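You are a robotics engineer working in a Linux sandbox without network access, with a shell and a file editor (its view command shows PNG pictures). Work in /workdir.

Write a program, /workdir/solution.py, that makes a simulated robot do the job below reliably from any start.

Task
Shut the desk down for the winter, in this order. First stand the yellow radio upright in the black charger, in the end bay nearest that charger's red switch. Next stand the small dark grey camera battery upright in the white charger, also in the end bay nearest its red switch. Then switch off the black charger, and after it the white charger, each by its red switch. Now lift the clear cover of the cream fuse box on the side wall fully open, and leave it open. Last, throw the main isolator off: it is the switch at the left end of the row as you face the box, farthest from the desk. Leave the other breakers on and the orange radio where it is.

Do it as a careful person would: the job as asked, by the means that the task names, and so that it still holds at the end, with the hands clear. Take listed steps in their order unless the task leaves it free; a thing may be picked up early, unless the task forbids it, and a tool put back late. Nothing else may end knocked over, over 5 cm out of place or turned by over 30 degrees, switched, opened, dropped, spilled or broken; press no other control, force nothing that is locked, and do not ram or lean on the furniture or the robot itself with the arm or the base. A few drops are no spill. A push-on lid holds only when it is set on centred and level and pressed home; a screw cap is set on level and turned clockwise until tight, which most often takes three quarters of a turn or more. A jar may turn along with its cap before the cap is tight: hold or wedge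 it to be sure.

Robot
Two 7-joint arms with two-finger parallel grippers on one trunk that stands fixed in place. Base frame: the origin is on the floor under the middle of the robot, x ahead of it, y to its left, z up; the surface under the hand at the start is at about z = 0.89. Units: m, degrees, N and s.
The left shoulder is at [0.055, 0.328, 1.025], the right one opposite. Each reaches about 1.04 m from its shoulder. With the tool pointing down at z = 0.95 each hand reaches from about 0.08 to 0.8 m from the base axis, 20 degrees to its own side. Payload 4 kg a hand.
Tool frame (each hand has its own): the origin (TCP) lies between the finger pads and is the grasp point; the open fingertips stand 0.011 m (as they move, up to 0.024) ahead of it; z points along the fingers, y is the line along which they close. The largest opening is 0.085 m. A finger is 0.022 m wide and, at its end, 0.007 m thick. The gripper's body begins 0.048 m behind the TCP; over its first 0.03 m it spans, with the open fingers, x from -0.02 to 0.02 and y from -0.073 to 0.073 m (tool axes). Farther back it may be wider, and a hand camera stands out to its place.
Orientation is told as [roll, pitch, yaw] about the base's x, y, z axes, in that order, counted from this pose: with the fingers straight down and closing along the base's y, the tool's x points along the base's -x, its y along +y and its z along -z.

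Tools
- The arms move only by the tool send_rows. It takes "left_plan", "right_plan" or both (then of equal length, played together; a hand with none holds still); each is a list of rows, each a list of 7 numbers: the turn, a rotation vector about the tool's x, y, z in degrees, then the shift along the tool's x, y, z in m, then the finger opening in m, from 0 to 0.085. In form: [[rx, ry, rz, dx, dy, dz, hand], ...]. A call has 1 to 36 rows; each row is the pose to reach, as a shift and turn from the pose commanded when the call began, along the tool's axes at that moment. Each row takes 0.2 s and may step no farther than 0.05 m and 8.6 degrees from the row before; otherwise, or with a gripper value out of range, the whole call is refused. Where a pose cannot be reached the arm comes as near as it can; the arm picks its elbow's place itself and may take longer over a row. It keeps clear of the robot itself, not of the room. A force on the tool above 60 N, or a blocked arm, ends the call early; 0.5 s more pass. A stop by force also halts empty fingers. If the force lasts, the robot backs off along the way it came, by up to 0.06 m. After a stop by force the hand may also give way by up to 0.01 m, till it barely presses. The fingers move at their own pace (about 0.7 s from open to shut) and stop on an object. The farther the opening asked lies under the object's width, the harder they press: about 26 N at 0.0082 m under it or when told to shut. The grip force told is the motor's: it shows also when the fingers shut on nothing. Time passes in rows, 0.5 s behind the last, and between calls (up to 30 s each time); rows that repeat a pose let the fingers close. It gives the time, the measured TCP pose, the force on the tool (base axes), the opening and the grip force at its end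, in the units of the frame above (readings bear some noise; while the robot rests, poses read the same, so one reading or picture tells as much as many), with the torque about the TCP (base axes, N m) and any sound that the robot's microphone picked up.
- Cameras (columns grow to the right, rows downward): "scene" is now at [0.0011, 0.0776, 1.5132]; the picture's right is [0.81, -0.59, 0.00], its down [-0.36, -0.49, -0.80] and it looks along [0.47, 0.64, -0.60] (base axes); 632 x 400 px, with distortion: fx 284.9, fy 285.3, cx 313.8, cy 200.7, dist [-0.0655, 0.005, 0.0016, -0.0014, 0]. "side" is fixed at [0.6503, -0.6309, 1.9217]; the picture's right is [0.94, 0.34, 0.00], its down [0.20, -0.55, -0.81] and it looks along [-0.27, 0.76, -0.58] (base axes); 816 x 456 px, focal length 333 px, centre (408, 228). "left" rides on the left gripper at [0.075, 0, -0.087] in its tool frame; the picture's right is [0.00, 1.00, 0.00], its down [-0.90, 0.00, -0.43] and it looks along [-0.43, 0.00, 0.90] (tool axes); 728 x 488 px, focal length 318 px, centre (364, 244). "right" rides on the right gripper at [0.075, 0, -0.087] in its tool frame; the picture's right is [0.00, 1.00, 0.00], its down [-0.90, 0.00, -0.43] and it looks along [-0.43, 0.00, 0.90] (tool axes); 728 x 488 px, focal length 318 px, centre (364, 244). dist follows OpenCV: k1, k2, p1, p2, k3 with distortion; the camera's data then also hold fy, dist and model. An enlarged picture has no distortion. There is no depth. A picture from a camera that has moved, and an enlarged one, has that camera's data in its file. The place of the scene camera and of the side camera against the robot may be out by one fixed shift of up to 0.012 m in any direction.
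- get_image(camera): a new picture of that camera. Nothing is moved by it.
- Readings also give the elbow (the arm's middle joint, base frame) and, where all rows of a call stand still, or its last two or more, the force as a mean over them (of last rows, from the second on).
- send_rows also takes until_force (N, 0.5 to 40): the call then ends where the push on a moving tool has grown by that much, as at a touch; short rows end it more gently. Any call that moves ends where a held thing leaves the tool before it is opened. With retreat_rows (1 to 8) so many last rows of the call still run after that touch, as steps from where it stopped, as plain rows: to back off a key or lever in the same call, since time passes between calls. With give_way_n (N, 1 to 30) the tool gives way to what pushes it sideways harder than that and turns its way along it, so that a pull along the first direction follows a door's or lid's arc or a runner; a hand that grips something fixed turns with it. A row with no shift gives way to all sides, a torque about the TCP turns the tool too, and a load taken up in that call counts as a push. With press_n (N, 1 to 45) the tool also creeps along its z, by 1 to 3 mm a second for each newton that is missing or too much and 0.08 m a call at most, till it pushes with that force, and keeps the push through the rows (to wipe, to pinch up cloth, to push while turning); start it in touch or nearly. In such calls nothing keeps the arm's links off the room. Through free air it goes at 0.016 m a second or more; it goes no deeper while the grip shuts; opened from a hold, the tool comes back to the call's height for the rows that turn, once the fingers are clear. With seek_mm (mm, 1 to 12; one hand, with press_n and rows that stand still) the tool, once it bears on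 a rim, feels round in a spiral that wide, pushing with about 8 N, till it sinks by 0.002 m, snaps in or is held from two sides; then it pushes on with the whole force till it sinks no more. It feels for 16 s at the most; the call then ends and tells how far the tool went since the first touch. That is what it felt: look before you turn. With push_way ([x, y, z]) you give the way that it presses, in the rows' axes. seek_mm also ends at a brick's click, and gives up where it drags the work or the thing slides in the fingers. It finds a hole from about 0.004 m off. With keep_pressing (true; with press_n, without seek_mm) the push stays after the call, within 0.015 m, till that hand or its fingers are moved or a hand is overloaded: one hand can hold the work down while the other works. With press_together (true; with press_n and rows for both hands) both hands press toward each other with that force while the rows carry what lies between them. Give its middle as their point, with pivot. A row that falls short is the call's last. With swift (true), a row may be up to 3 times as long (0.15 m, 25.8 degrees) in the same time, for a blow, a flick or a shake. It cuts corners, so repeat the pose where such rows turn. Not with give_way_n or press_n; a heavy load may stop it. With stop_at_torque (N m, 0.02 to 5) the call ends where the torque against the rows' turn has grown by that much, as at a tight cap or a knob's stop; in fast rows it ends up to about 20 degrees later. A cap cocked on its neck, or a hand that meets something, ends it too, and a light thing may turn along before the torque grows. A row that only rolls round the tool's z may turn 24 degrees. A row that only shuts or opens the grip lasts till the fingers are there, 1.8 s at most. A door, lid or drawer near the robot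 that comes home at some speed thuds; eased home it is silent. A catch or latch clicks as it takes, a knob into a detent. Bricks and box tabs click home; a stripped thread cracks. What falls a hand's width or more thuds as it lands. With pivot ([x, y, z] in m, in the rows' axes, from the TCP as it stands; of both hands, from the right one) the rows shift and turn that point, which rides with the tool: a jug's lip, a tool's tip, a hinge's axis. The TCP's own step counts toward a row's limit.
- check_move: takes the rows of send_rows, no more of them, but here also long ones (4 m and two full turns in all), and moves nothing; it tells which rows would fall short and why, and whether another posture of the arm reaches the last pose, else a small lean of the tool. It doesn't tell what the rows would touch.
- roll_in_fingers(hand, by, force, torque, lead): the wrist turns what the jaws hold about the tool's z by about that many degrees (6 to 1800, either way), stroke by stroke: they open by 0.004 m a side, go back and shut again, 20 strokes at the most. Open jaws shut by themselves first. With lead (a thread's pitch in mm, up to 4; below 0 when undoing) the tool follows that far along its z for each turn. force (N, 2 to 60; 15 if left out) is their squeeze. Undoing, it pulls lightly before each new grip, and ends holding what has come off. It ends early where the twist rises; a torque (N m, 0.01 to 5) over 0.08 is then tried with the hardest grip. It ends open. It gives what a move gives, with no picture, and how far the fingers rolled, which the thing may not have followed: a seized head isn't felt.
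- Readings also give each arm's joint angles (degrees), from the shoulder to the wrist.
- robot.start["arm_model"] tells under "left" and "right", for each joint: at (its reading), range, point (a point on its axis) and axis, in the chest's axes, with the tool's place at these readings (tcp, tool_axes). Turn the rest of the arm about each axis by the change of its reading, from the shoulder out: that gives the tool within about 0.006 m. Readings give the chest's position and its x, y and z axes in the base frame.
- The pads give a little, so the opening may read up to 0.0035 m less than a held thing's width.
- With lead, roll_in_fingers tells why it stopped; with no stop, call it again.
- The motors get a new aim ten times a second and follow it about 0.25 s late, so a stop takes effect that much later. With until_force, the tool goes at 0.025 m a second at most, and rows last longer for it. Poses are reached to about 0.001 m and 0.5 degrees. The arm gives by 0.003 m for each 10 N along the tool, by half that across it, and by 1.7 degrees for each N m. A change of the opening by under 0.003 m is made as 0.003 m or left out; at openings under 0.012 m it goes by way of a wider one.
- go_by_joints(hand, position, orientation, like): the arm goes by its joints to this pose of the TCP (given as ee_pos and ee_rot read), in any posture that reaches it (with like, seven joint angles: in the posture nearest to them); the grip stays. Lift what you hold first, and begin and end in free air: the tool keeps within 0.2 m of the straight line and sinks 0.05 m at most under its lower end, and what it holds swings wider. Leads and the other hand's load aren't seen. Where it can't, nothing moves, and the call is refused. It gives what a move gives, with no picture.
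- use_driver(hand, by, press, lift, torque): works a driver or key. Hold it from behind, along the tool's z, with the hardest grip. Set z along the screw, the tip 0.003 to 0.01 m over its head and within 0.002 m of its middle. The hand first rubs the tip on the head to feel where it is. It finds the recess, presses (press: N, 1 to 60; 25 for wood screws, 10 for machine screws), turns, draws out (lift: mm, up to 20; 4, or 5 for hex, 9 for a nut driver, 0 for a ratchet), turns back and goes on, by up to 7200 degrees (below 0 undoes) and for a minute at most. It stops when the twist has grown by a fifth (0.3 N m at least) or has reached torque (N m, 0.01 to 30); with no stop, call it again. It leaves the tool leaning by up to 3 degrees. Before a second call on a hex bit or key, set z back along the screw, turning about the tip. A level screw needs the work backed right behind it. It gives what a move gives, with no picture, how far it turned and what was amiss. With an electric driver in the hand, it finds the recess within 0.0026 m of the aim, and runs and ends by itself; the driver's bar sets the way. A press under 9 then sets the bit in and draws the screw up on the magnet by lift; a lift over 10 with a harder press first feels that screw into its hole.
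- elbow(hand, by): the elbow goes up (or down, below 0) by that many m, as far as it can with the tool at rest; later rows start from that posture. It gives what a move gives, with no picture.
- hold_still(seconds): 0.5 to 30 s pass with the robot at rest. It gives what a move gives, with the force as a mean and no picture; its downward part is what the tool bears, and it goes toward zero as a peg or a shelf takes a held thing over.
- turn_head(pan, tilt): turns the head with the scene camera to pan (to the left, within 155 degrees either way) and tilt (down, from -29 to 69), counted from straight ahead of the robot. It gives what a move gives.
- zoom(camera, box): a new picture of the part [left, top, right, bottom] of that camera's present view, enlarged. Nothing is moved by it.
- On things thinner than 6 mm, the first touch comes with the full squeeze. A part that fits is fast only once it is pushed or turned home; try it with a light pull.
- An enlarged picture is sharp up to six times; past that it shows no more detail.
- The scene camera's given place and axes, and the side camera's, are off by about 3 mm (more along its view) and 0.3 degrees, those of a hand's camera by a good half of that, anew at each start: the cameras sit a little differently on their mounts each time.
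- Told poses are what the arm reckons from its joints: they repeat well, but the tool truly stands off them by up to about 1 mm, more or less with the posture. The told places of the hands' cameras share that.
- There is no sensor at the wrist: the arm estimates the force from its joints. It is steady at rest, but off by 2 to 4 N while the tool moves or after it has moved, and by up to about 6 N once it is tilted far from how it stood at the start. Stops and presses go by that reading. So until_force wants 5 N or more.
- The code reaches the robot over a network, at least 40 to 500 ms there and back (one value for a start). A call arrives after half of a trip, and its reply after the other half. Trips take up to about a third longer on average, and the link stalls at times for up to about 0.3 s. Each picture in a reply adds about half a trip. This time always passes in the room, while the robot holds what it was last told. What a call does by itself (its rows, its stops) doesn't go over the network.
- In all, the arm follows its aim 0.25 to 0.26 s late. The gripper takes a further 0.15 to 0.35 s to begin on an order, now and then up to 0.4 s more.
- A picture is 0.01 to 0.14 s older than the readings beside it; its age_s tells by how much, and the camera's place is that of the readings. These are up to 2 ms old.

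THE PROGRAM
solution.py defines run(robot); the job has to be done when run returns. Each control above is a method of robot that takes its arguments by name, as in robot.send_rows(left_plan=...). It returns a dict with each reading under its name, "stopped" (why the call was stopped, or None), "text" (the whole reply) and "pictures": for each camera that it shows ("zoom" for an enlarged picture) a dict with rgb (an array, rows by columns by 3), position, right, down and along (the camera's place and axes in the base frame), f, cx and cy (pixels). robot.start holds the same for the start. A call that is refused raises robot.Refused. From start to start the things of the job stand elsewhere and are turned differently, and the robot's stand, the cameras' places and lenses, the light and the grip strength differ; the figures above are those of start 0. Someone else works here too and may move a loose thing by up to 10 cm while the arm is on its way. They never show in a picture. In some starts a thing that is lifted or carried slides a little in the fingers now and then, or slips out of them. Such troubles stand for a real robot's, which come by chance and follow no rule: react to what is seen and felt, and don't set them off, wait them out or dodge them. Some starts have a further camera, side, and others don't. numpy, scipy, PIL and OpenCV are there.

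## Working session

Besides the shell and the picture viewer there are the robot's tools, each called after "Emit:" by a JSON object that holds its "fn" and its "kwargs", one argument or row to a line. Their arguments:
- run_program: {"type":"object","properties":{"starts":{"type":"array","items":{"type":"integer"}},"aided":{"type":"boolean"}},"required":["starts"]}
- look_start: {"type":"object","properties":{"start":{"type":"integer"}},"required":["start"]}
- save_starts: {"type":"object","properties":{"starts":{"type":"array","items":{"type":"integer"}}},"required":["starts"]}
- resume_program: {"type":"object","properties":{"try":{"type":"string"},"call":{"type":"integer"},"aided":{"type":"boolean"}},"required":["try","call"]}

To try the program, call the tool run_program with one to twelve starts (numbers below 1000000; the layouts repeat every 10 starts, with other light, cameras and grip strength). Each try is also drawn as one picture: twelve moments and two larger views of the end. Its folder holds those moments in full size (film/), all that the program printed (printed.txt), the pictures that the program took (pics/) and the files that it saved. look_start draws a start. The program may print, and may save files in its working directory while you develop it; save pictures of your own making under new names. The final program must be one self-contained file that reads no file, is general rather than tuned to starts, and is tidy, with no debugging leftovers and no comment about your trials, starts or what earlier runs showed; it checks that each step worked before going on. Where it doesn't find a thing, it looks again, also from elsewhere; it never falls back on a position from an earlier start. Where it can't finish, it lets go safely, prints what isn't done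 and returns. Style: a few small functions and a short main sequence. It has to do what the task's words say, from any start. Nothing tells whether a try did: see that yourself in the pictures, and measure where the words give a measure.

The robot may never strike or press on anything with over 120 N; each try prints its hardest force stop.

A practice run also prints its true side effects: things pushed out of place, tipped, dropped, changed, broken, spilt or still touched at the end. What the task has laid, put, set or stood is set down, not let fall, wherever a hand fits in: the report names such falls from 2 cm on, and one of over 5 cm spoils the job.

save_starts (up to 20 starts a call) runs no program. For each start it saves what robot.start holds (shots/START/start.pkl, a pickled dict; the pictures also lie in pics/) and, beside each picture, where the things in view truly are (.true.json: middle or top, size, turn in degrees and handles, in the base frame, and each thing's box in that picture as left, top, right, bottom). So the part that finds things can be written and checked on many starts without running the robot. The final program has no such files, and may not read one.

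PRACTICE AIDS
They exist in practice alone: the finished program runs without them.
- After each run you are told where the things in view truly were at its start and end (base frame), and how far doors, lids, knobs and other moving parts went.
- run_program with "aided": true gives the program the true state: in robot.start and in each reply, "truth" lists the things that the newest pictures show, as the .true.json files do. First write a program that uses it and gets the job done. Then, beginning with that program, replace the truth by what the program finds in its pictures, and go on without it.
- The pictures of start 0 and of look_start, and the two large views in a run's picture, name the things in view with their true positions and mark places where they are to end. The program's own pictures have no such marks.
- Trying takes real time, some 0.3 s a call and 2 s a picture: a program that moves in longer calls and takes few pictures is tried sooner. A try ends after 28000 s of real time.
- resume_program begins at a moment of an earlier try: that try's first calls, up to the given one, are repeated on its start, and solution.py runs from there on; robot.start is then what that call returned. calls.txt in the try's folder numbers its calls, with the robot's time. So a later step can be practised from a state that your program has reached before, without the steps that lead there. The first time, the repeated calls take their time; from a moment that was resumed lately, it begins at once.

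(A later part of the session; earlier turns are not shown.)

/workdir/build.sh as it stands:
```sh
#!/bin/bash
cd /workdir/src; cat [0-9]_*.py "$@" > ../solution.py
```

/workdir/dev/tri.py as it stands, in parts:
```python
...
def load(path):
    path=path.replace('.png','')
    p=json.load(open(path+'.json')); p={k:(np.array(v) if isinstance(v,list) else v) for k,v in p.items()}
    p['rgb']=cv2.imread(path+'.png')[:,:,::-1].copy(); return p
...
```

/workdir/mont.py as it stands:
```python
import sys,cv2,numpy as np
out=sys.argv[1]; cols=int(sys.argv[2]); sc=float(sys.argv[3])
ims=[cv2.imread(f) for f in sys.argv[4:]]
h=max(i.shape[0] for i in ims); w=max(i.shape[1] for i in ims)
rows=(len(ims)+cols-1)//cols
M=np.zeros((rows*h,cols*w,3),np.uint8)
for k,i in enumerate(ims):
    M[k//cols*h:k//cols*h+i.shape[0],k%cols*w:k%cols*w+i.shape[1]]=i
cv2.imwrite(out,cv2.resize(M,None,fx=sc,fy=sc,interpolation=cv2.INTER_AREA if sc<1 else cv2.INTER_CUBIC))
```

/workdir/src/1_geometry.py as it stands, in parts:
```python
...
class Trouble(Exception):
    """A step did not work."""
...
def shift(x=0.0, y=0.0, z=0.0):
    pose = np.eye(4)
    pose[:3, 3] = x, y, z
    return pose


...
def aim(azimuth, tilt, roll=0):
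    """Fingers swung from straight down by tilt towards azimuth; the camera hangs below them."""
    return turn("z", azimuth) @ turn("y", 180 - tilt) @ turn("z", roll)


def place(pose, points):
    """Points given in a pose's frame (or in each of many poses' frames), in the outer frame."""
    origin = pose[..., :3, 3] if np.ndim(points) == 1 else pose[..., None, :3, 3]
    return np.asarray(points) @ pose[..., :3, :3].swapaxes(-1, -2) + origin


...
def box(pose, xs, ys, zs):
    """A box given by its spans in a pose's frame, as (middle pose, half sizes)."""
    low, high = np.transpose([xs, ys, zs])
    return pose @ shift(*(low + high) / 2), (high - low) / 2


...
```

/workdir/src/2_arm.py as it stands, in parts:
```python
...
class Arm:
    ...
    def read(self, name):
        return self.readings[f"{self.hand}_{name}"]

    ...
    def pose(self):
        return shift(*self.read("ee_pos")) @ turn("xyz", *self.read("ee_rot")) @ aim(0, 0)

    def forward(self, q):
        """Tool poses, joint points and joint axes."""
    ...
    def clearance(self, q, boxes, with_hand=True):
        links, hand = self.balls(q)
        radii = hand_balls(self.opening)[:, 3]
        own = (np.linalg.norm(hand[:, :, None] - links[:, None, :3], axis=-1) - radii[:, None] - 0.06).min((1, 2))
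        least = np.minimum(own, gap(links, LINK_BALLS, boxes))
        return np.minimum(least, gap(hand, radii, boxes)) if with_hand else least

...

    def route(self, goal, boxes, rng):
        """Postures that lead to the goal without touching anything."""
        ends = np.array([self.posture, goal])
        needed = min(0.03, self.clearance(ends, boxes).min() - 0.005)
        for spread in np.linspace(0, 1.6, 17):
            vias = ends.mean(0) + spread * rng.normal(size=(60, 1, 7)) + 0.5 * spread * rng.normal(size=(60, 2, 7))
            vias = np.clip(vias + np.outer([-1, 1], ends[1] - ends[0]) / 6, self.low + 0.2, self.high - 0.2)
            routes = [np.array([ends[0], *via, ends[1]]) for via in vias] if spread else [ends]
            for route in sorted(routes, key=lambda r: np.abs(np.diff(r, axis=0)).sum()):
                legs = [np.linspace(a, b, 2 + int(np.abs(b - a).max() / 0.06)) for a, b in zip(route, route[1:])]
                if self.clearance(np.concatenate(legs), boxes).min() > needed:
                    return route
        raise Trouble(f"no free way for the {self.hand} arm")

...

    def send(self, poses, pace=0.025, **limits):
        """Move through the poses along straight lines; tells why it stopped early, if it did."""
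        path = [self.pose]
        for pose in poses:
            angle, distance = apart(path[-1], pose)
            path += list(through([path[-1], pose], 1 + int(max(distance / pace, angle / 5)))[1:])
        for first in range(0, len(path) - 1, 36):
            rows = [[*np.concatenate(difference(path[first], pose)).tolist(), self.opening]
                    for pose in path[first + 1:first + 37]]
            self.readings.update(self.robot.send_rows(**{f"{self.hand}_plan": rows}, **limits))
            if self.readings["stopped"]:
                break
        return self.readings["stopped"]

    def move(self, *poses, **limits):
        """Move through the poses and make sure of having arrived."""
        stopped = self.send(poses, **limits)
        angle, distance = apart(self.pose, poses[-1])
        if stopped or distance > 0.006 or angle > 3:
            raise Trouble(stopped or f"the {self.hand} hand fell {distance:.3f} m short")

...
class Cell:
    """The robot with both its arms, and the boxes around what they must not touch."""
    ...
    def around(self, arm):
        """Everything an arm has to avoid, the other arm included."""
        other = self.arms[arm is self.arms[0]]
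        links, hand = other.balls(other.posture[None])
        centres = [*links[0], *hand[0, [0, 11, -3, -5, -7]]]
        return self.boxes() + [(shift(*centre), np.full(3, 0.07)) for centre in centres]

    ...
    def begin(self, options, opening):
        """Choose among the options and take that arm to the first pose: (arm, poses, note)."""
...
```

View /workdir/start0/pics/000_side.png

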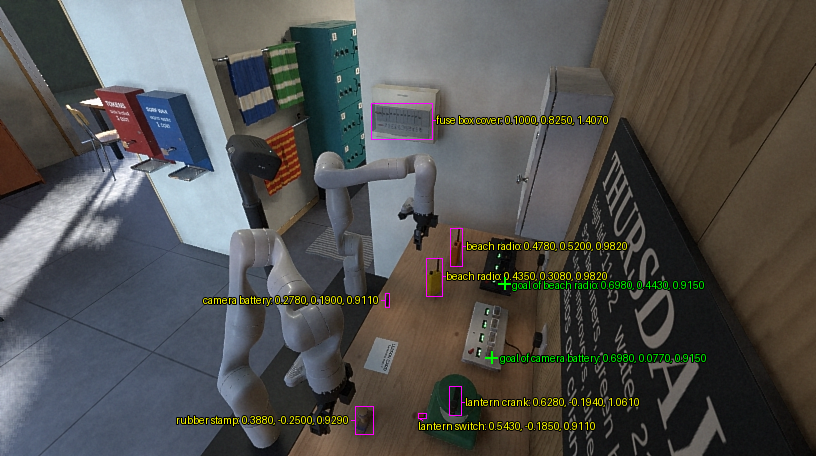

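View /workdir/start0/pics/000_scene.png

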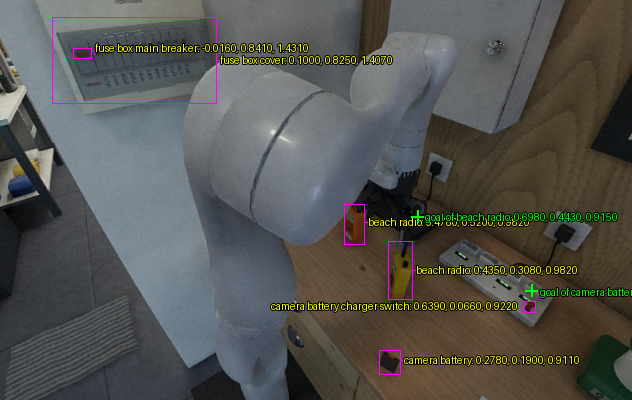

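```bash
cd /workdir; cat dev/t1.py | head -40; ls runs/008_start20 runs/007_start20 runs/006_start20; cat runs/007_start20/printed.txt | head -30; cat runs/006_start20/printed.txt | head -30
```

```text
from kin import *; from base import *; from tri import *
s=pickle.load(open('../shots/0/start.pkl','rb')); c=Chain(s,'left')
print(c.fk(np.zeros((1,7)))); print(Chain(s,'right').fk(np.zeros((1,7))))
log=[([0.3738, 0.3356, 1.2007],[0,-.2,0],[-111.2, -13.6, -85.7, 76.0, -14.1, 104.4, -158.0]),([.5,.4,1.2],[0,0,0],None),
([0.615, 0.436, 1.1364],[0.1, -0.1, 0.0],[-175.6, -47.6, -105.0, 32.5, -53.7, 117.6, -148.5]),
([0.6421, 0.4606, 1.0967],[-0.2, -15.4, -0.1],[-165.7, -44.3, -101.0, 59.5, -56.3, 93.7, -135.2]),
([0.6686, 0.1572, 1.0961],[0.0, -6.7, 0.1],[-149.2, -59.2, -75.4, 30.3, -85.6, 116.8, -175.4]),
([0.6371, 0.1117, 1.0279],[0.4, -34.9, -20.4],[-117.2, -63.2, -72.7, 92.1, -90.4, 84.3, -124.8]),
([0.6579, 0.1128, 1.029],[0.0, -35.2, -69.8],[-143.0, -56.4, -95.2, 70.9, -91.7, 103.3, -82.0]),
([0.45,0.2,1.2],[0,0,0],None),([0.45,0.1,1.2],[0,0,0],None),([0.3,0.5,1.3],[0,-40,60],None),
([0.1501, 0.6507, 1.3505],[1.6, -79.9, 88.0],[-122.7, -48.7, -17.1, 117.4, -44.5, 34.1, -150.2])]
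q=c.at[None]
for p,r,qq in log:
    t,Q,_,_=c.fk(q); R=rot_of(r); rv=Rot.from_matrix(Q[0].T@R).as_rotvec()
    for a in np.linspace(0,1,20)[1:]:
        q,e=c.ik(q,t+(p-t)*a,(Q[0]@Rot.from_rotvec(rv*a).as_matrix())[None],3)
    print(np.degrees(q[0]).round(1),qq,e)
    if qq: q=np.radians([qq]); print('   fk err',c.fk(q)[0][0]-p)
runs/006_start20:
calls.txt
film
film.png
pics
printed.txt
solution.py

runs/007_start20:
calls.txt
film
film.png
pics
printed.txt
solution.py

runs/008_start20:
calls.txt
film
film.png
pics
printed.txt
solution.py
[-134.   23.  -82.   65.   -5.  112. -148.] ok err 3 t 2.6 clear 0.018 sink 0.000 z 1.25 
[-101.  -13.  -83.   67.  -38.  112. -122.] ok err 1 t 2.5 clear 0.021 sink 0.000 z 1.27 
[ -75.    3.  -60.   48.  -14.   87. -156.] ok err 2 t 2.5 clear 0.042 sink 0.000 z 1.43 
[ -58.   30.  -80.   31.   -1.  111. -119.] ok err 6 t 2.8 clear 0.043 sink 0.000 z 1.39 [ -58.   29.  -74.   31.   -6.  112. -117.]
[ -31.   -6.  -48.   10.  -16.   97. -102.] ok err 1 t 2.3 clear 0.044 sink 0.000 z 1.68 
[-41.  11. -35.  10.  13. 108. -77.] ok err 8 t 2.4 clear 0.059 sink 0.000 z 1.54 [-40.  11. -26.  11.   6. 107. -76.]
[ -52.   14.  -51.   57.  -15.   87. -110.] ok err 4 t 3.6 clear 0.057 sink 0.000 z 1.32 
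[-82. -10. -64.  47. -32.  94. -71.] ok err 2 t 2.9 clear 0.057 sink 0.000 z 1.45 
[-58.  14. -44.  61.   4. 109. -72.] ok err 1 t 2.5 clear 0.057 sink 0.000 z 1.23 
[-93.  13. -68.  37.   4. 112. -89.] ok err 5 t 2.4 clear 0.057 sink 0.000 z 1.39 
[-69.  14. -91.  80.  -6.  96. -60.] ok err 2 t 3.7 clear 0.057 sink 0.000 z 1.20 
[-100.   31. -114.   77.  -30.  112.  -66.] ok err 0 t 2.2 clear 0.044 sink 0.000 z 1.34 
[-63.  41. -99.  85. -45. 104. -30.] ok err 1 t 2.6 clear 0.037 sink 0.000 z 1.37 
[ -73.   38. -128.   68.  -41.   95.   -7.] ok err 0 t 2.1 clear 0.037 sink 0.000 z 1.51 
[ -78.   53. -155.   64.  -79.   62.  -29.] ok err 18 t 3.7 clear 0.039 sink 0.000 z 1.78 [ -90.   48. -142.   64.  -97.   76.  -30.]
[ -60.   42. -170.  104.  -87.   45.  -61.] ok err 3 t 2.6 clear 0.036 sink 0.000 z 1.60 
[ -53.   47. -170.  104.  -80.   79.  -64.] ok err 2 t 2.6 clear 0.030 sink 0.000 z 1.51 
[ -24.   11. -170.  115.  -69.   57.  -72.] ok err 5 t 2.4 clear 0.026 sink 0.000 z 1.25 
[   1.  -19. -141.  140.  -95.   66.  -97.] ok err 4 t 2.1 clear 0.021 sink 0.000 z 0.99 
[ -14.   14. -136.  130. -121.   67. -107.] ok err 6 t 3.1 clear 0.026 sink 0.000 z 1.39 [  -8.   15. -132.  130. -122.   64. -105.]
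[   2.   15. -170.  140. -158.   91.  -80.] ok err 7 t 3.4 clear 0.046 sink 0.000 z 1.49 [   8.   15. -165.  140. -158.   90.  -77.]
[  43.   28. -170.  140. -163.  100.  -87.] ok err 4 t 2.5 clear 0.043 sink 0.000 z 1.58 
[  60.    5. -170.  140. -168.   69.  -47.] ok err 1 t 2.8 clear 0.022 sink 0.000 z 1.34 
[  52.   44. -170.  129. -143.   67.  -65.] REFUSED  it found no way there; nothing moved clear 0.021 sink 0.000 z 1.60 
[  44.   40. -132.  140. -170.   86.  -70.] ok err 42 t 3.9 clear 0.021 sink 0.000 z 1.53 [   2.   24. -142.  140. -166.   90. -107.]
[ -13.   27. -150.  134. -128.   64.  -98.] ok err 1 t 2.8 clear 0.021 sink 0.000 z 1.46 
[ -50.   -6. -170.  140. -110.   94. -135.] ok err 7 t 2.7 clear 0.041 sink 0.000 z 1.26 [ -44.   -6. -163.  139. -110.   95. -135.]
[ -30.  -11. -170.  140. -125.   96. -154.] ok err 2 t 1.8 clear 0.029 sink 0.000 z 1.27 
[ -23.   -5. -170.  140. -121.   90. -122.] ok err 8 t 2.5 clear 0.029 sink 0.000 z 1.27 [ -16.   -5. -162.  140. -121.   90. -122.]
[  13.  -27. -170.  140. -148.  111. -137.] REFUSED  it found no way there; nothing moved clear 0.025 sink 0.000 z 1.24 
Traceback (most recent call last):
  File "solution.py", line 318, in run
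    a,poses,note=c.begin(opts,0.0); R=aim(*note); print(note,a.read('joint angles'))
                 ~~~~~~~^^^^^^^^^^
  File "solution.py", line 301, in begin
    arm.travel(arm.route(posture, self.around(arm), self.rng))
    ~~~~~~~~~~^^^^^^^^^^^^^^^^^^^^^^^^^^^^^^^^^^^^^^^^^^^^^^^^
  File "solution.py", line 219, in travel
    raise Trouble(f"the {self.hand} arm refused a move: {refusal}") from None
<run_path>.Trouble: the left arm refused a move: it found no way there; nothing moved
```

```bash
cd /workdir; cat > dev/t2.py <<'E'
import pickle,sys,numpy as np
sys.path.insert(0,'/workdir')
src=open('/workdir/src/1_geometry.py').read()+open('/workdir/src/2_arm.py').read()
exec(src)
class R: pass
r=R(); r.start=pickle.load(open('/workdir/shots/0/start.pkl','rb'))
c=Cell(r); a=c.arms[0]; I=np.eye(4)
np.set_printoptions(precision=3,suppress=True,linewidth=200)
print(np.degrees(a.low),np.degrees(a.high))
cab=[box(I,(0.69,1),(0.31,0.667),(1.26,1.8))]; wall=[box(I,(0.846,2),(-2,2),(0,3)),box(I,(-0.145,2),(0.95,2),(0,3))]; fb=[box(I,(-0.056,0.256),(0.817,1),(1.3,1.535))]
Q=[[-56,-4,-42,126,-55,-52,-154],[-64,3,-17,138,-56,-90,-145],[-64,3,-17,110,-56,-60,-145],[-66,2,-18,119,-63,-62,-150],[-49,14,-51,106,-56,-28,-150],[-50,14,-56,107,-48,-23,-155],[-24,16,-79,103,-55,2,-136],[-12,18,-95,101,-56,16,-127],[0,20,-110,100,-56,30,-120],[20,25,-130,120,-60,80,-100],[29,35,-133,140,-67,112,-95]]
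for q in Q:
    qq=np.radians([q]); t,p,_=a.forward(qq)
    print(q,t[0,:3,3],'z',t[0,:3,2],'cab',a.clearance(qq,cab),'wall',a.clearance(qq,wall),'fb',a.clearance(qq,fb),'self',a.clearance(qq,c.things['robot']),'elbow',p[0,3])
E
python dev/t2.py
```

```text
[-175. -126. -175.    2. -175. -117. -175.] [175. 126. 175. 145. 175. 117. 175.]
[-56, -4, -42, 126, -55, -52, -154] [0.471 0.622 1.296] z [0.584 0.809 0.073] cab [0.172] wall [0.176] fb [0.176] self [0.061] elbow [0.035 0.306 1.444]
[-64, 3, -17, 138, -56, -90, -145] [0.109 0.763 1.307] z [-0.315  0.886  0.34 ] cab [0.121] wall [0.121] fb [0.026] self [0.062] elbow [0.064 0.35  1.445]
[-64, 3, -17, 110, -56, -60, -145] [0.241 0.856 1.398] z [-0.085  0.967  0.241] cab [0.213] wall [0.081] fb [-0.022] self [0.062] elbow [0.064 0.35  1.445]
[-66, 2, -18, 119, -63, -62, -150] [0.191 0.842 1.313] z [-0.178  0.979  0.094] cab [0.191] wall [0.09] fb [-0.015] self [0.062] elbow [0.06  0.344 1.445]
[-49, 14, -51, 106, -56, -28, -150] [0.686 0.476 1.242] z [ 0.918  0.339 -0.205] cab [-0.006] wall [0.131] fb [0.23] self [0.057] elbow [0.118 0.408 1.434]
[-50, 14, -56, 107, -48, -23, -155] [0.695 0.402 1.242] z [ 0.964  0.167 -0.206] cab [-0.006] wall [0.128] fb [0.23] self [0.057] elbow [0.116 0.409 1.434]
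[-24, 16, -79, 103, -55, 2, -136] [ 0.451 -0.139  1.263] z [ 0.465 -0.84  -0.278] cab [0.236] wall [0.236] fb [0.236] self [0.056] elbow [0.156 0.384 1.431]
[-12, 18, -95, 101, -56, 16, -127] [ 0.131 -0.238  1.311] z [-0.202 -0.954 -0.223] cab [0.237] wall [0.237] fb [0.237] self [0.054] elbow [0.179 0.368 1.427]
[0, 20, -110, 100, -56, 30, -120] [-0.164 -0.135  1.356] z [-0.77  -0.614 -0.173] cab [0.233] wall [0.233] fb [0.233] self [-0.044] elbow [0.198 0.344 1.422]
[20, 25, -130, 120, -60, 80, -100] [-0.211  0.432  1.275] z [-0.495  0.842 -0.215] cab [0.149] wall [0.149] fb [0.149] self [0.045] elbow [0.228 0.285 1.408]
[29, 35, -133, 140, -67, 112, -95] [0.076 0.516 1.319] z [0.299 0.933 0.199] cab [0.045] wall [0.045] fb [0.045] self [0.04] elbow [0.275 0.229 1.372]
```

```bash
cd /workdir; python - <<'E'
s=open('src/2_arm.py').read()
a=s.index('    def route(self'); b=s.index('    def send(self')
new='''    def route(self, goal, boxes):
        """Postures at short stages along a way to the goal that touches nothing."""
        ends = np.array([self.posture, goal])
        rng = np.random.default_rng()
        spare = self.clearance(ends, boxes) - 0.005
        for spread in np.linspace(0, 1.6, 33):
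            vias = ends.mean(0) + spread * (rng.normal(size=(40, 1, 7)) + 0.5 * rng.normal(size=(40, 2, 7)))
            vias = np.clip(vias + np.outer([-1, 1], ends[1] - ends[0]) / 6, self.low + 0.3, self.high - 0.3)
            routes = [np.array([ends[0], *via, ends[1]]) for via in vias] if spread else [ends]
            for route in sorted(routes, key=lambda r: np.abs(np.diff(r, axis=0)).sum()):
                legs = [np.linspace(a, b, 1 + 8 * int(1 + np.abs(b - a).max() / 0.45))[1:]
                        for a, b in zip(route, route[1:])]
                way = np.concatenate(legs)
                needed = (spare + 0.03 * np.abs(way[:, None] - ends).max(2)).min(1).clip(max=0.04)
                if (self.clearance(way, boxes) > needed).all():
                    return way[7::8]
        raise Trouble(f"no free way for the {self.hand} arm")

    def travel(self, goal, boxes):
        """Go to a posture by the joints, planning anew where a stage ends in another posture than meant."""
        for _ in range(5):
            for q in self.route(goal, boxes):
                poses = self.forward(np.linspace(self.posture, q, 4)[1:])[0]
                angles = Rotation.from_matrix((poses[-1] @ aim(0, 0))[:3, :3]).as_euler("xyz", degrees=True)
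                try:
                    self.readings.update(self.robot.go_by_joints(
                        hand=self.hand, position=poses[-1, :3, 3].tolist(), orientation=angles.tolist(),
                        like=np.degrees(q).tolist()))
                except self.robot.Refused:
                    print("REFUSED", np.degrees(self.posture).round(), np.degrees(q).round())  #D
                    self.send(poses)
                if self.readings["stopped"]:
                    raise Trouble(self.readings["stopped"])
                if np.abs(self.posture - q).max() > 0.3:
                    print("OFF", np.degrees(self.posture).round(), np.degrees(q).round())  #D
                    break
            else:
                return
        raise Trouble(f"the {self.hand} arm does not take the posture")

'''
s=s[:a]+new+s[b:]
s=s.replace("arm.travel(arm.route(posture, self.around(arm), self.rng))","arm.travel(posture, self.around(arm))")
open('src/2_arm.py','w').write(s)
E
./build.sh t_phys.py
```

```text
(no output)
```

Emit:
{"fn": "run_program", "kwargs": {
  "starts": [20],
  "aided": true
}}

```text
start 20: the program crashed; ended at 76 s after 64 calls; force stops 0; side effects: none; picture: runs/009_start20/film.png
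truly, at the start (base frame, m): beach radio middle [0.435, 0.308, 0.982], turned -131.0 degrees; radio charger slot four top [0.698, 0.443, 0.915], turned -90.0 degrees; camera battery middle [0.278, 0.19, 0.911], turned 109.0 degrees; camera battery charger slot four top [0.698, 0.077, 0.915], turned -90.0 degrees; radio charger switch middle [0.639, 0.42, 0.922], turned to 50.0 degrees (shut 0.0, open 50.0); camera battery charger switch middle [0.639, 0.066, 0.922], turned to 50.0 degrees (shut 0.0, open 50.0); fuse box cover middle [0.1, 0.825, 1.407], turned to -0.0 degrees (shut 0.0, open 100.0); fuse box main breaker middle [-0.016, 0.841, 1.431], turned to 28.0 degrees (shut -28.0, open 28.0); rubber stamp middle [0.388, -0.25, 0.929], turned -90.0 degrees; small pot for sun cream middle [0.488, -0.38, 0.923], turned 61.0 degrees; beach radio middle [0.478, 0.52, 0.982], turned -95.0 degrees; lantern crank middle [0.628, -0.194, 1.061], turned to 0.0 degrees (shut 0.0, open 360.0); brass token middle [0.412, -0.52, 0.895], turned -91.0 degrees; brass token middle [0.449, -0.52, 0.895], turned -88.0 degrees; brass token middle [0.485, -0.52, 0.895], turned -94.0 degrees; brass token middle [0.413, -0.556, 0.895], turned -89.0 degrees
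truly, at the end (base frame, m): beach radio middle [0.435, 0.308, 0.982], turned -131.0 degrees; radio charger slot four top [0.698, 0.443, 0.915], turned -90.0 degrees; camera battery middle [0.278, 0.19, 0.911], turned 109.0 degrees; camera battery charger slot four top [0.698, 0.077, 0.915], turned -90.0 degrees; camera battery charger switch middle [0.639, 0.066, 0.922], turned to 50.0 degrees (shut 0.0, open 50.0); fuse box cover middle [0.1, 0.805, 1.521], turned to 100.0 degrees (shut 0.0, open 100.0); fuse box main breaker middle [-0.016, 0.841, 1.414], turned to -28.0 degrees (shut -28.0, open 28.0); fuse box lights breaker middle [0.01, 0.846, 1.429], turned to 28.0 degrees (shut -28.0, open 28.0); fuse box sockets breaker middle [0.028, 0.846, 1.429], turned to 28.0 degrees (shut -28.0, open 28.0); rubber stamp middle [0.388, -0.25, 0.929], turned -90.0 degrees; small pot for sun cream middle [0.488, -0.38, 0.923], turned 61.0 degrees; fuse box oven breaker middle [0.19, 0.846, 1.429], turned to 28.0 degrees (shut -28.0, open 28.0); lantern crank middle [0.628, -0.194, 1.061], turned to 0.0 degrees (shut 0.0, open 360.0); brass token middle [0.412, -0.52, 0.895], turned -91.0 degrees; brass token middle [0.449, -0.52, 0.895], turned -88.0 degrees; brass token middle [0.485, -0.52, 0.895], turned -94.0 degrees
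truly, parts that move: radio charger switch turns from 0 (shut) to 50 (open) degrees: 50 at the start, 50 to 50 on the way, 50 at the end; camera battery charger switch turns from 0 (shut) to 50 (open) degrees: 50 at the start, 50 to 50 on the way, 50 at the end; fuse box cover turns from 0 (shut) to 100 (open) degrees: -0 at the start, -0 to 100 on the way, 100 at the end; fuse box main breaker turns from -28 (shut) to 28 (open) degrees: 28 at the start, -28 to 28 on the way, -28 at the end; lantern crank turns from 0 (shut) to 360 (open) degrees: 0 at the start, 0 to 0 on the way, 0 at the end; first aid cabinet door turns from 0 (shut) to 105 (open) degrees: 0 at the start, 0 to 0 on the way, 0 at the end; fuse box oven breaker turns from -28 (shut) to 28 (open) degrees: 28 at the start, 28 to 28 on the way, 28 at the end; fuse box sockets breaker turns from -28 (shut) to 28 (open) degrees: 28 at the start, 28 to 28 on the way, 28 at the end
    [('fuse box cover', 40.5, [0.1, 0.863, 1.473])]
50 [0.1062, 0.7296, 1.4087] F [1.0, 1.6, -0.9] None []
    [('fuse box cover', 51.0, [0.1, 0.863, 1.473])]
60 [0.1067, 0.7218, 1.4335] F [-0.3, -0.7, 0.3] None []
    [('fuse box cover', 62.1, [0.1, 0.863, 1.473])]
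    [('fuse box cover', 62.1, [0.1, 0.863, 1.473])]
60 [0.1056, 0.7233, 1.4336] F [-0.7, 0.0, 2.0] None []
    [('fuse box cover', 62.1, [0.1, 0.863, 1.473])]
70 [0.1072, 0.7204, 1.4545] F [0.6, 0.5, -0.4] None []
    [('fuse box cover', 70.9, [0.1, 0.863, 1.473])]
80 [0.1058, 0.7228, 1.4766] F [0.8, 1.1, -0.4] None []
    [('fuse box cover', 81.1, [0.1, 0.863, 1.473])]
90 [0.1059, 0.7288, 1.4975] F [0.3, 0.6, 0.7] None []
    [('fuse box cover', 91.0, [0.1, 0.863, 1.473])]
end [0.1071, 0.7368, 1.5152] F [-1.3, -1.4, 0.5] stopped in row 10 (left hand): the force on the tool changed by as much as was asked; the commanded pose now lies on the row's line, as far along as the tool got []
[0.1064267  0.73758716 1.51711847]
    [('fuse box cover', 100.0, [0.1, 0.863, 1.473])]
    [('fuse box cover', 100.0, [0.1, 0.863, 1.473])]
-0.037 [-0.0178, 0.8159, 1.4427] F [0.5, -1.6, 3.0] None []
    [('fuse box main breaker', 13.7, [-0.016, 0.857, 1.422])]
-0.043 [-0.0162, 0.8148, 1.4366] F [-1.6, -0.7, 1.6] None []
    [('fuse box main breaker', 2.7, [-0.016, 0.857, 1.422])]
-0.049 [-0.0169, 0.8155, 1.43] F [-0.9, 0.6, 2.2] None ['heard: click']
    [('fuse box main breaker', -28.0, [-0.016, 0.857, 1.422])]
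-0.055 [-0.0176, 0.8154, 1.4256] F [-0.4, -1.7, 1.6] None []
    [('fuse box main breaker', -28.0, [-0.016, 0.857, 1.422])]
-0.061 [-0.0174, 0.8149, 1.4235] F [1.0, -2.6, 11.2] None []
    [('fuse box main breaker', -28.0, [-0.016, 0.857, 1.422])]
Traceback (most recent call last):
  File "solution.py", line 350, in run
    a,poses,_=c.begin([(0,[at(x0-0.05,0.22),at(x0,0.05),at(x0,z0)],0)],0.0); a.move(poses[1]); a.move(poses[2],until_force=8); tr(c,'switch',a.hand)
              ~~~~~~~^^^^^^^^^^^^^^^^^^^^^^^^^^^^^^^^^^^^^^^^^^^^^^^^^^^^^^
  File "solution.py", line 310, in begin
    arm, posture, poses, note = self.choose(options)
                                ~~~~~~~~~~~^^^^^^^^^
  File "solution.py", line 305, in choose
    raise Trouble("out of reach")
<run_path>.Trouble: out of reach
```

```bash
cd /workdir; head -14 runs/009_start20/printed.txt; cat runs/009_start20/calls.txt | head -20; ls runs/009_start20/pics | grep png
```

```text
(20, 110) [-51.3, 2.2, -3.3, 138.5, -55.8, -89.2, -145.9]
0 [0.1059, 0.8222, 1.3285] F [0.8, -2.0, 1.3] None []
    [('fuse box cover', -0.0, [0.1, 0.863, 1.473])]
10 [0.1068, 0.7977, 1.3361] F [-1.4, 0.7, 1.1] None []
    [('fuse box cover', 8.3, [0.1, 0.863, 1.473])]
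20 [0.1062, 0.776, 1.3493] F [-1.5, -0.5, -0.3] None []
    [('fuse box cover', 19.0, [0.1, 0.863, 1.473])]
30 [0.1067, 0.7555, 1.3656] F [-0.6, -1.4, -0.2] None []
    [('fuse box cover', 29.7, [0.1, 0.863, 1.473])]
40 [0.1067, 0.7403, 1.386] F [-1.3, -0.7, 2.4] None []
    [('fuse box cover', 40.5, [0.1, 0.863, 1.473])]
50 [0.1062, 0.7296, 1.4087] F [1.0, 1.6, -0.9] None []
    [('fuse box cover', 51.0, [0.1, 0.863, 1.473])]
60 [0.1067, 0.7218, 1.4335] F [-0.3, -0.7, 0.3] None []
1 3.4 s send_rows
2 7.3 s go_by_joints
3 9.3 s go_by_joints
4 11.2 s go_by_joints
5 13.1 s go_by_joints
6 14.8 s go_by_joints
7 16.5 s go_by_joints
8 18.2 s go_by_joints
9 20.0 s go_by_joints
10 22.0 s go_by_joints
11 24.0 s go_by_joints
12 25.8 s go_by_joints
13 26.6 s send_rows
14 29.7 s send_rows
15 29.8 s get_image
16 31.3 s send_rows
17 31.4 s get_image
18 33.1 s send_rows
19 33.2 s get_image
20 34.9 s send_rows
000_left.png
000_right.png
000_scene.png
000_side.png
020_left.png
022_side.png
024_side.png
027_side.png
029_side.png
031_side.png
034_side.png
036_side.png
039_side.png
042_side.png
044_side.png
046_side.png
049_side.png
051_side.png
055_side.png
056_left.png
058_left.png
061_left.png
063_left.png
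065_left.png
067_left.png
070_left.png
072_left.png
074_left.png
076_zoom.png
```

View /workdir/runs/009_start20/film.png

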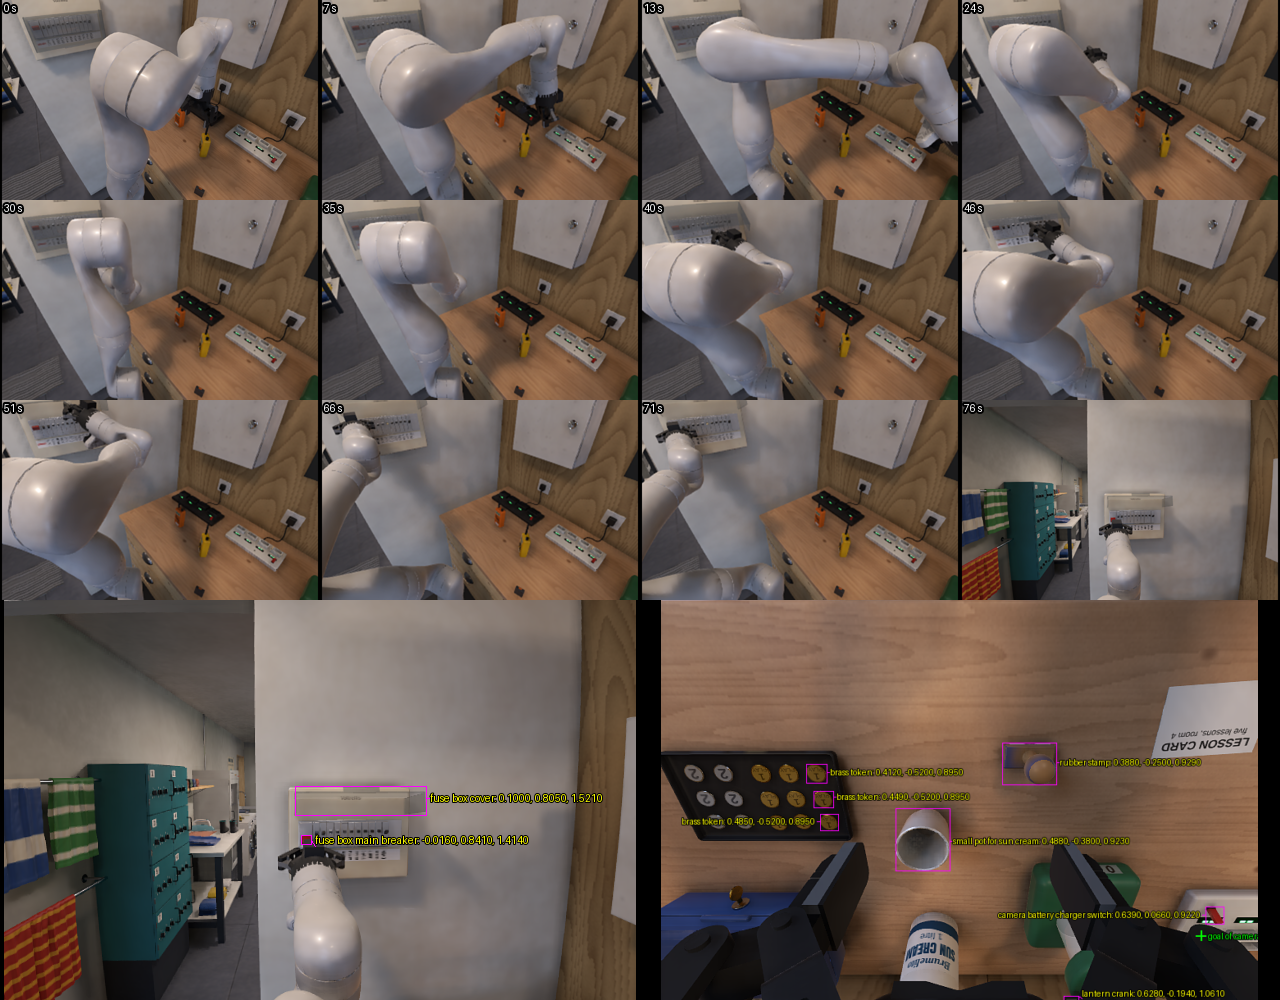

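```bash
cd /workdir; cat > src/t_tog.py <<'E'
def show(a,tag=''): print(tag,a.read('ee_pos'),'F',a.read('contact_force'),(a.readings['stopped'] or '')[:30],[l for l in a.readings['text'].split('\n') if 'heard' in l])
def tr(c,name,cam):
    r=c.robot.get_image(camera=cam); o=[(t.get('now'),t.get('pivot')) for t in r['truth'] if t['name']==name and 'now' in t]; print('     ',o); return o
def run(robot):
    c=Cell(robot); I=np.eye(4)
    c.things['room']=[box(I,(0.83,2),(-2,2),(0,3)),box(I,(0.67,2),(0.3,0.7),(1.25,3)),box(I,(0.2,2),(-2,2),(0,0.95)),box(I,(-0.2,2),(0.81,2),(0,3)),
       box(I,(0.4,0.52),(0.27,0.35),(0,1.08)),box(I,(0.44,0.52),(0.48,0.56),(0,1.08)),box(I,(0.54,0.72),(-0.23,-0.07),(0,1.1))]
    pts=np.array([(x,y,0.024-b) for x in(-.011,.011) for y in (-.007,.007) for b in np.arange(0,.03,.001)])
    P={'camera battery charger switch':(0.634,0.066,0.912),'radio charger switch':(0.634,0.42,0.912)}
    for name,az,t in (('camera battery charger switch',0,25),('camera battery charger switch',-40,40),('camera battery charger switch',0,40),('radio charger switch',0,25),('radio charger switch',65,30)):
        R=aim(az,t); p=place(R,pts); low=p[:,2].min(); near=p[p[:,2]<low+0.010]; cx=near[near[:,0].argmin()]; far=near[:,0].max()
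        at=lambda x,z:shift(*P[name])@shift(x-cx[0],-cx[1],z-low)@R
        start=at(0.017,0.010)
        try: a,poses,_=c.begin([(0,[shift(z=0.06)@start@shift(z=-0.08),start@shift(z=-0.04),start],0)],0.0)
        except Trouble as e: print(name,az,t,e); continue
        print(name,az,t); a.move(poses[1]); a.send([poses[2]],until_force=8); show(a,'in'); tr(c,name,a.hand)
        for x,z in((0.011,0.0115),(0.006,0.013),(-0.002,0.014)):
            a.send([at(x,z)],pace=0.002,until_force=20); show(a,x); o=tr(c,name,a.hand)
        a.move(a.pose@shift(z=-0.04)); o=tr(c,name,a.hand)
        if o: P[name]=o[0][1]
        w=far-cx[0]
        a.move(at(-0.022-w,0.04),at(-0.022-w,0.012),until_force=10); a.send([at(0.002-w,0.014)],pace=0.002,until_force=20); show(a,'back'); a.move(shift(z=0.03)@a.pose,poses[1]); o=tr(c,name,a.hand)
        if o: P[name]=o[0][1]
        a.move(poses[0])
E
./build.sh t_tog.py
```

```text
(no output)
```

Emit:
{"fn": "run_program", "kwargs": {
  "starts": [20],
  "aided": true
}}

```text
start 20: the program ran to its end; ended at 188 s after 127 calls; force stops 0; side effects: none; picture: runs/010_start20/film.png
truly, at the start (base frame, m): beach radio middle [0.435, 0.308, 0.982], turned -131.0 degrees; radio charger slot four top [0.698, 0.443, 0.915], turned -90.0 degrees; camera battery middle [0.278, 0.19, 0.911], turned 109.0 degrees; camera battery charger slot four top [0.698, 0.077, 0.915], turned -90.0 degrees; radio charger switch middle [0.639, 0.42, 0.922], turned to 50.0 degrees (shut 0.0, open 50.0); camera battery charger switch middle [0.639, 0.066, 0.922], turned to 50.0 degrees (shut 0.0, open 50.0); fuse box cover middle [0.1, 0.825, 1.407], turned to -0.0 degrees (shut 0.0, open 100.0); fuse box main breaker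 middle [-0.016, 0.841, 1.431], turned to 28.0 degrees (shut -28.0, open 28.0); rubber stamp middle [0.388, -0.25, 0.929], turned -90.0 degrees; small pot for sun cream middle [0.488, -0.38, 0.923], turned 61.0 degrees; beach radio middle [0.478, 0.52, 0.982], turned -95.0 degrees; lantern crank middle [0.628, -0.194, 1.061], turned to 0.0 degrees (shut 0.0, open 360.0); brass token middle [0.412, -0.52, 0.895], turned -91.0 degrees; brass token middle [0.449, -0.52, 0.895], turned -88.0 degrees; brass token middle [0.485, -0.52, 0.895], turned -94.0 degrees; brass token middle [0.413, -0.556, 0.895], turned -89.0 degrees
truly, at the end (base frame, m): beach radio middle [0.435, 0.308, 0.982], turned -131.0 degrees; radio charger slot four top [0.706, 0.443, 0.915], turned -89.0 degrees; camera battery middle [0.278, 0.19, 0.911], turned 109.0 degrees; camera battery charger slot four top [0.699, 0.075, 0.915], turned -90.0 degrees; radio charger switch middle [0.647, 0.419, 0.922], turned to 49.8 degrees (shut 0.0, open 50.0); camera battery charger switch middle [0.64, 0.064, 0.922], turned to 50.0 degrees (shut 0.0, open 50.0); fuse box cover middle [0.1, 0.825, 1.407], turned to -0.0 degrees (shut 0.0, open 100.0); fuse box main breaker middle [-0.016, 0.841, 1.431], turned to 28.0 degrees (shut -28.0, open 28.0); rubber stamp middle [0.388, -0.25, 0.929], turned -90.0 degrees; small pot for sun cream middle [0.488, -0.38, 0.923], turned 61.0 degrees; beach radio middle [0.478, 0.52, 0.982], turned -95.0 degrees; radio charger middle [0.683, 0.57, 0.911], turned -89.0 degrees; radio charger cord middle [0.806, 0.519, 0.922]; camera battery charger middle [0.679, 0.168, 0.911], turned -90.0 degrees; lantern crank middle [0.628, -0.194, 1.061], turned to 0.0 degrees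 (shut 0.0, open 360.0); brass token middle [0.412, -0.52, 0.895], turned -91.0 degrees
truly, parts that move: radio charger switch turns from 0 (shut) to 50 (open) degrees: 50 at the start, 0 to 50 on the way, 49.8 at the end; camera battery charger switch turns from 0 (shut) to 50 (open) degrees: 50 at the start, -0 to 50 on the way, 50 at the end; fuse box cover turns from 0 (shut) to 100 (open) degrees: -0 at the start, -0 to -0 on the way, -0 at the end; fuse box main breaker turns from -28 (shut) to 28 (open) degrees: 28 at the start, 28 to 28 on the way, 28 at the end; lantern crank turns from 0 (shut) to 360 (open) degrees: 0 at the start, 0 to 0 on the way, 0 at the end; bands drawer of the desk slides from 0 (shut) to 420 (open) mm: 0 at the start, 0 to 0 on the way, 0 at the end; lantern switch turns from 0 (shut) to 50 (open) degrees: -0 at the start, -0 to -0 on the way, -0 at the end; keys drawer of the desk slides from 0 (shut) to 420 (open) mm: 0 at the start, 0 to 0 on the way, 0 at the end
 0.912])]
0.011 [0.6498, 0.0734, 0.9511] F [1.8, 1.1, -0.5]  []
      [(47.7, [0.634, 0.066, 0.912])]
0.006 [0.6439, 0.0731, 0.9497] F [0.5, 1.2, 1.2]  []
      [(33.6, [0.632, 0.066, 0.912])]
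-0.002 [0.6366, 0.0723, 0.9533] F [0.4, -1.2, 0.8]  []
      [(4.5, [0.632, 0.066, 0.912])]
      [(0.2, [0.632, 0.066, 0.912])]
back [0.6126, 0.0732, 0.9548] F [-2.9, 1.4, 5.9]  []
      [(0.7, [0.635, 0.066, 0.912])]
camera battery charger switch -40 40
in [0.6572, 0.0705, 0.948] F [1.5, 2.0, 0.8]  []
      [(0.7, [0.635, 0.066, 0.912])]
0.011 [0.6511, 0.0706, 0.948] F [1.5, 2.8, 0.0]  []
      [(0.7, [0.635, 0.066, 0.912])]
0.006 [0.6474, 0.0704, 0.951] F [-0.9, 1.0, 2.4]  []
      [(0.7, [0.635, 0.066, 0.912])]
-0.002 [0.6386, 0.0705, 0.9514] F [1.6, 0.0, 1.4]  []
      [(0.7, [0.635, 0.066, 0.912])]
      [(0.7, [0.635, 0.066, 0.912])]
back [0.6273, 0.0706, 0.9517] F [0.1, 0.9, 2.3]  ['heard: click']
      [(50.0, [0.637, 0.065, 0.912])]
camera battery charger switch 0 40
in [0.656, 0.0719, 0.9477] F [1.1, 2.9, 1.7]  []
      [(50.0, [0.637, 0.065, 0.912])]
0.011 [0.6493, 0.0718, 0.9499] F [1.9, 1.2, 1.0]  []
      [(47.9, [0.637, 0.065, 0.912])]
0.006 [0.645, 0.0714, 0.9511] F [3.3, 1.9, 3.8]  []
      [(47.1, [0.633, 0.065, 0.912])]
-0.002 [0.6349, 0.0715, 0.9481] F [0.5, 0.2, 2.4]  []
      [(3.6, [0.631, 0.065, 0.912])]
      [(0.2, [0.631, 0.065, 0.912])]
back [0.6259, 0.0715, 0.9526] F [0.5, 0.3, 4.0]  ['heard: click']
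      [(50.0, [0.635, 0.064, 0.912])]
radio charger switch 0 25
in [0.6554, 0.4264, 0.9501] F [-0.1, -0.5, 4.0]  []
      [(50.0, [0.635, 0.42, 0.912])]
0.011 [0.6498, 0.4271, 0.9492] F [2.4, 1.2, 2.0]  []
      [(47.8, [0.633, 0.42, 0.912])]
0.006 [0.6446, 0.4267, 0.9511] F [2.2, 0.8, 0.7]  []
      [(43.2, [0.63, 0.42, 0.912])]
-0.002 [0.636, 0.4265, 0.952] F [1.0, 1.1, 1.1]  []
      [(9.9, [0.629, 0.42, 0.912])]
      [(0.2, [0.629, 0.42, 0.912])]
back [0.6105, 0.4267, 0.9534] F [-0.2, 0.2, 4.2]  []
      [(-0.0, [0.635, 0.42, 0.912])]
radio charger switch 65 30
in [0.6594, 0.4199, 0.9471] F [0.1, 0.3, 1.0]  []
      [(-0.0, [0.635, 0.42, 0.912])]
0.011 [0.6541, 0.4189, 0.9509] F [0.1, 0.2, 1.5]  []
      [(-0.0, [0.635, 0.42, 0.912])]
0.006 [0.648, 0.4205, 0.951] F [-0.4, 0.0, 1.3]  []
      [(-0.0, [0.635, 0.42, 0.912])]
-0.002 [0.6412, 0.4191, 0.9518] F [1.5, 0.5, 0.6]  []
      [(-0.0, [0.635, 0.42, 0.912])]
      [(-0.0, [0.635, 0.42, 0.912])]
back [0.6309, 0.4194, 0.9551] F [1.2, 0.3, 5.8]  []
      [(49.8, [0.642, 0.419, 0.912])]
```

```bash
cd /workdir; cat runs/010_start20/printed.txt | head -50
```

```text
camera battery charger switch 0 25
in [0.6557, 0.0722, 0.9482] F [1.3, -1.5, 1.1]  []
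      [(50.0, [0.634, 0.066, 0.912])]
0.011 [0.6498, 0.0734, 0.9511] F [1.8, 1.1, -0.5]  []
      [(47.7, [0.634, 0.066, 0.912])]
0.006 [0.6439, 0.0731, 0.9497] F [0.5, 1.2, 1.2]  []
      [(33.6, [0.632, 0.066, 0.912])]
-0.002 [0.6366, 0.0723, 0.9533] F [0.4, -1.2, 0.8]  []
      [(4.5, [0.632, 0.066, 0.912])]
      [(0.2, [0.632, 0.066, 0.912])]
back [0.6126, 0.0732, 0.9548] F [-2.9, 1.4, 5.9]  []
      [(0.7, [0.635, 0.066, 0.912])]
camera battery charger switch -40 40
in [0.6572, 0.0705, 0.948] F [1.5, 2.0, 0.8]  []
      [(0.7, [0.635, 0.066, 0.912])]
0.011 [0.6511, 0.0706, 0.948] F [1.5, 2.8, 0.0]  []
      [(0.7, [0.635, 0.066, 0.912])]
0.006 [0.6474, 0.0704, 0.951] F [-0.9, 1.0, 2.4]  []
      [(0.7, [0.635, 0.066, 0.912])]
-0.002 [0.6386, 0.0705, 0.9514] F [1.6, 0.0, 1.4]  []
      [(0.7, [0.635, 0.066, 0.912])]
      [(0.7, [0.635, 0.066, 0.912])]
back [0.6273, 0.0706, 0.9517] F [0.1, 0.9, 2.3]  ['heard: click']
      [(50.0, [0.637, 0.065, 0.912])]
camera battery charger switch 0 40
in [0.656, 0.0719, 0.9477] F [1.1, 2.9, 1.7]  []
      [(50.0, [0.637, 0.065, 0.912])]
0.011 [0.6493, 0.0718, 0.9499] F [1.9, 1.2, 1.0]  []
      [(47.9, [0.637, 0.065, 0.912])]
0.006 [0.645, 0.0714, 0.9511] F [3.3, 1.9, 3.8]  []
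      [(47.1, [0.633, 0.065, 0.912])]
-0.002 [0.6349, 0.0715, 0.9481] F [0.5, 0.2, 2.4]  []
      [(3.6, [0.631, 0.065, 0.912])]
      [(0.2, [0.631, 0.065, 0.912])]
back [0.6259, 0.0715, 0.9526] F [0.5, 0.3, 4.0]  ['heard: click']
      [(50.0, [0.635, 0.064, 0.912])]
radio charger switch 0 25
in [0.6554, 0.4264, 0.9501] F [-0.1, -0.5, 4.0]  []
      [(50.0, [0.635, 0.42, 0.912])]
0.011 [0.6498, 0.4271, 0.9492] F [2.4, 1.2, 2.0]  []
      [(47.8, [0.633, 0.42, 0.912])]
0.006 [0.6446, 0.4267, 0.9511] F [2.2, 0.8, 0.7]  []
      [(43.2, [0.63, 0.42, 0.912])]
-0.002 [0.636, 0.4265, 0.952] F [1.0, 1.1, 1.1]  []
      [(9.9, [0.629, 0.42, 0.912])]
      [(0.2, [0.629, 0.42, 0.912])]
back [0.6105, 0.4267, 0.9534] F [-0.2, 0.2, 4.2]  []
      [(-0.0, [0.635, 0.42, 0.912])]
radio charger switch 65 30
in [0.6594, 0.4199, 0.9471] F [0.1, 0.3, 1.0]  []
```

```bash
cd /workdir; ls runs/010_start20/pics | grep png | tr '\n' ' '; f=($(ls runs/010_start20/pics/*_left.png)); python mont.py v/a.png 2 0.9 ${f[1]} ${f[5]} ${f[19]} ${f[23]}
```

```text
000_left.png 000_right.png 000_scene.png 000_side.png 019_left.png 022_left.png 024_left.png 026_left.png 028_left.png 033_left.png 046_left.png 049_left.png 051_left.png 053_left.png 055_left.png 060_left.png 072_left.png 074_left.png 077_left.png 079_left.png 081_left.png 086_left.png 107_left.png 109_left.png 111_left.png 113_left.png 115_left.png 120_left.png 139_left.png 141_left.png 143_left.png 146_left.png 148_left.png 152_left.png 
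```

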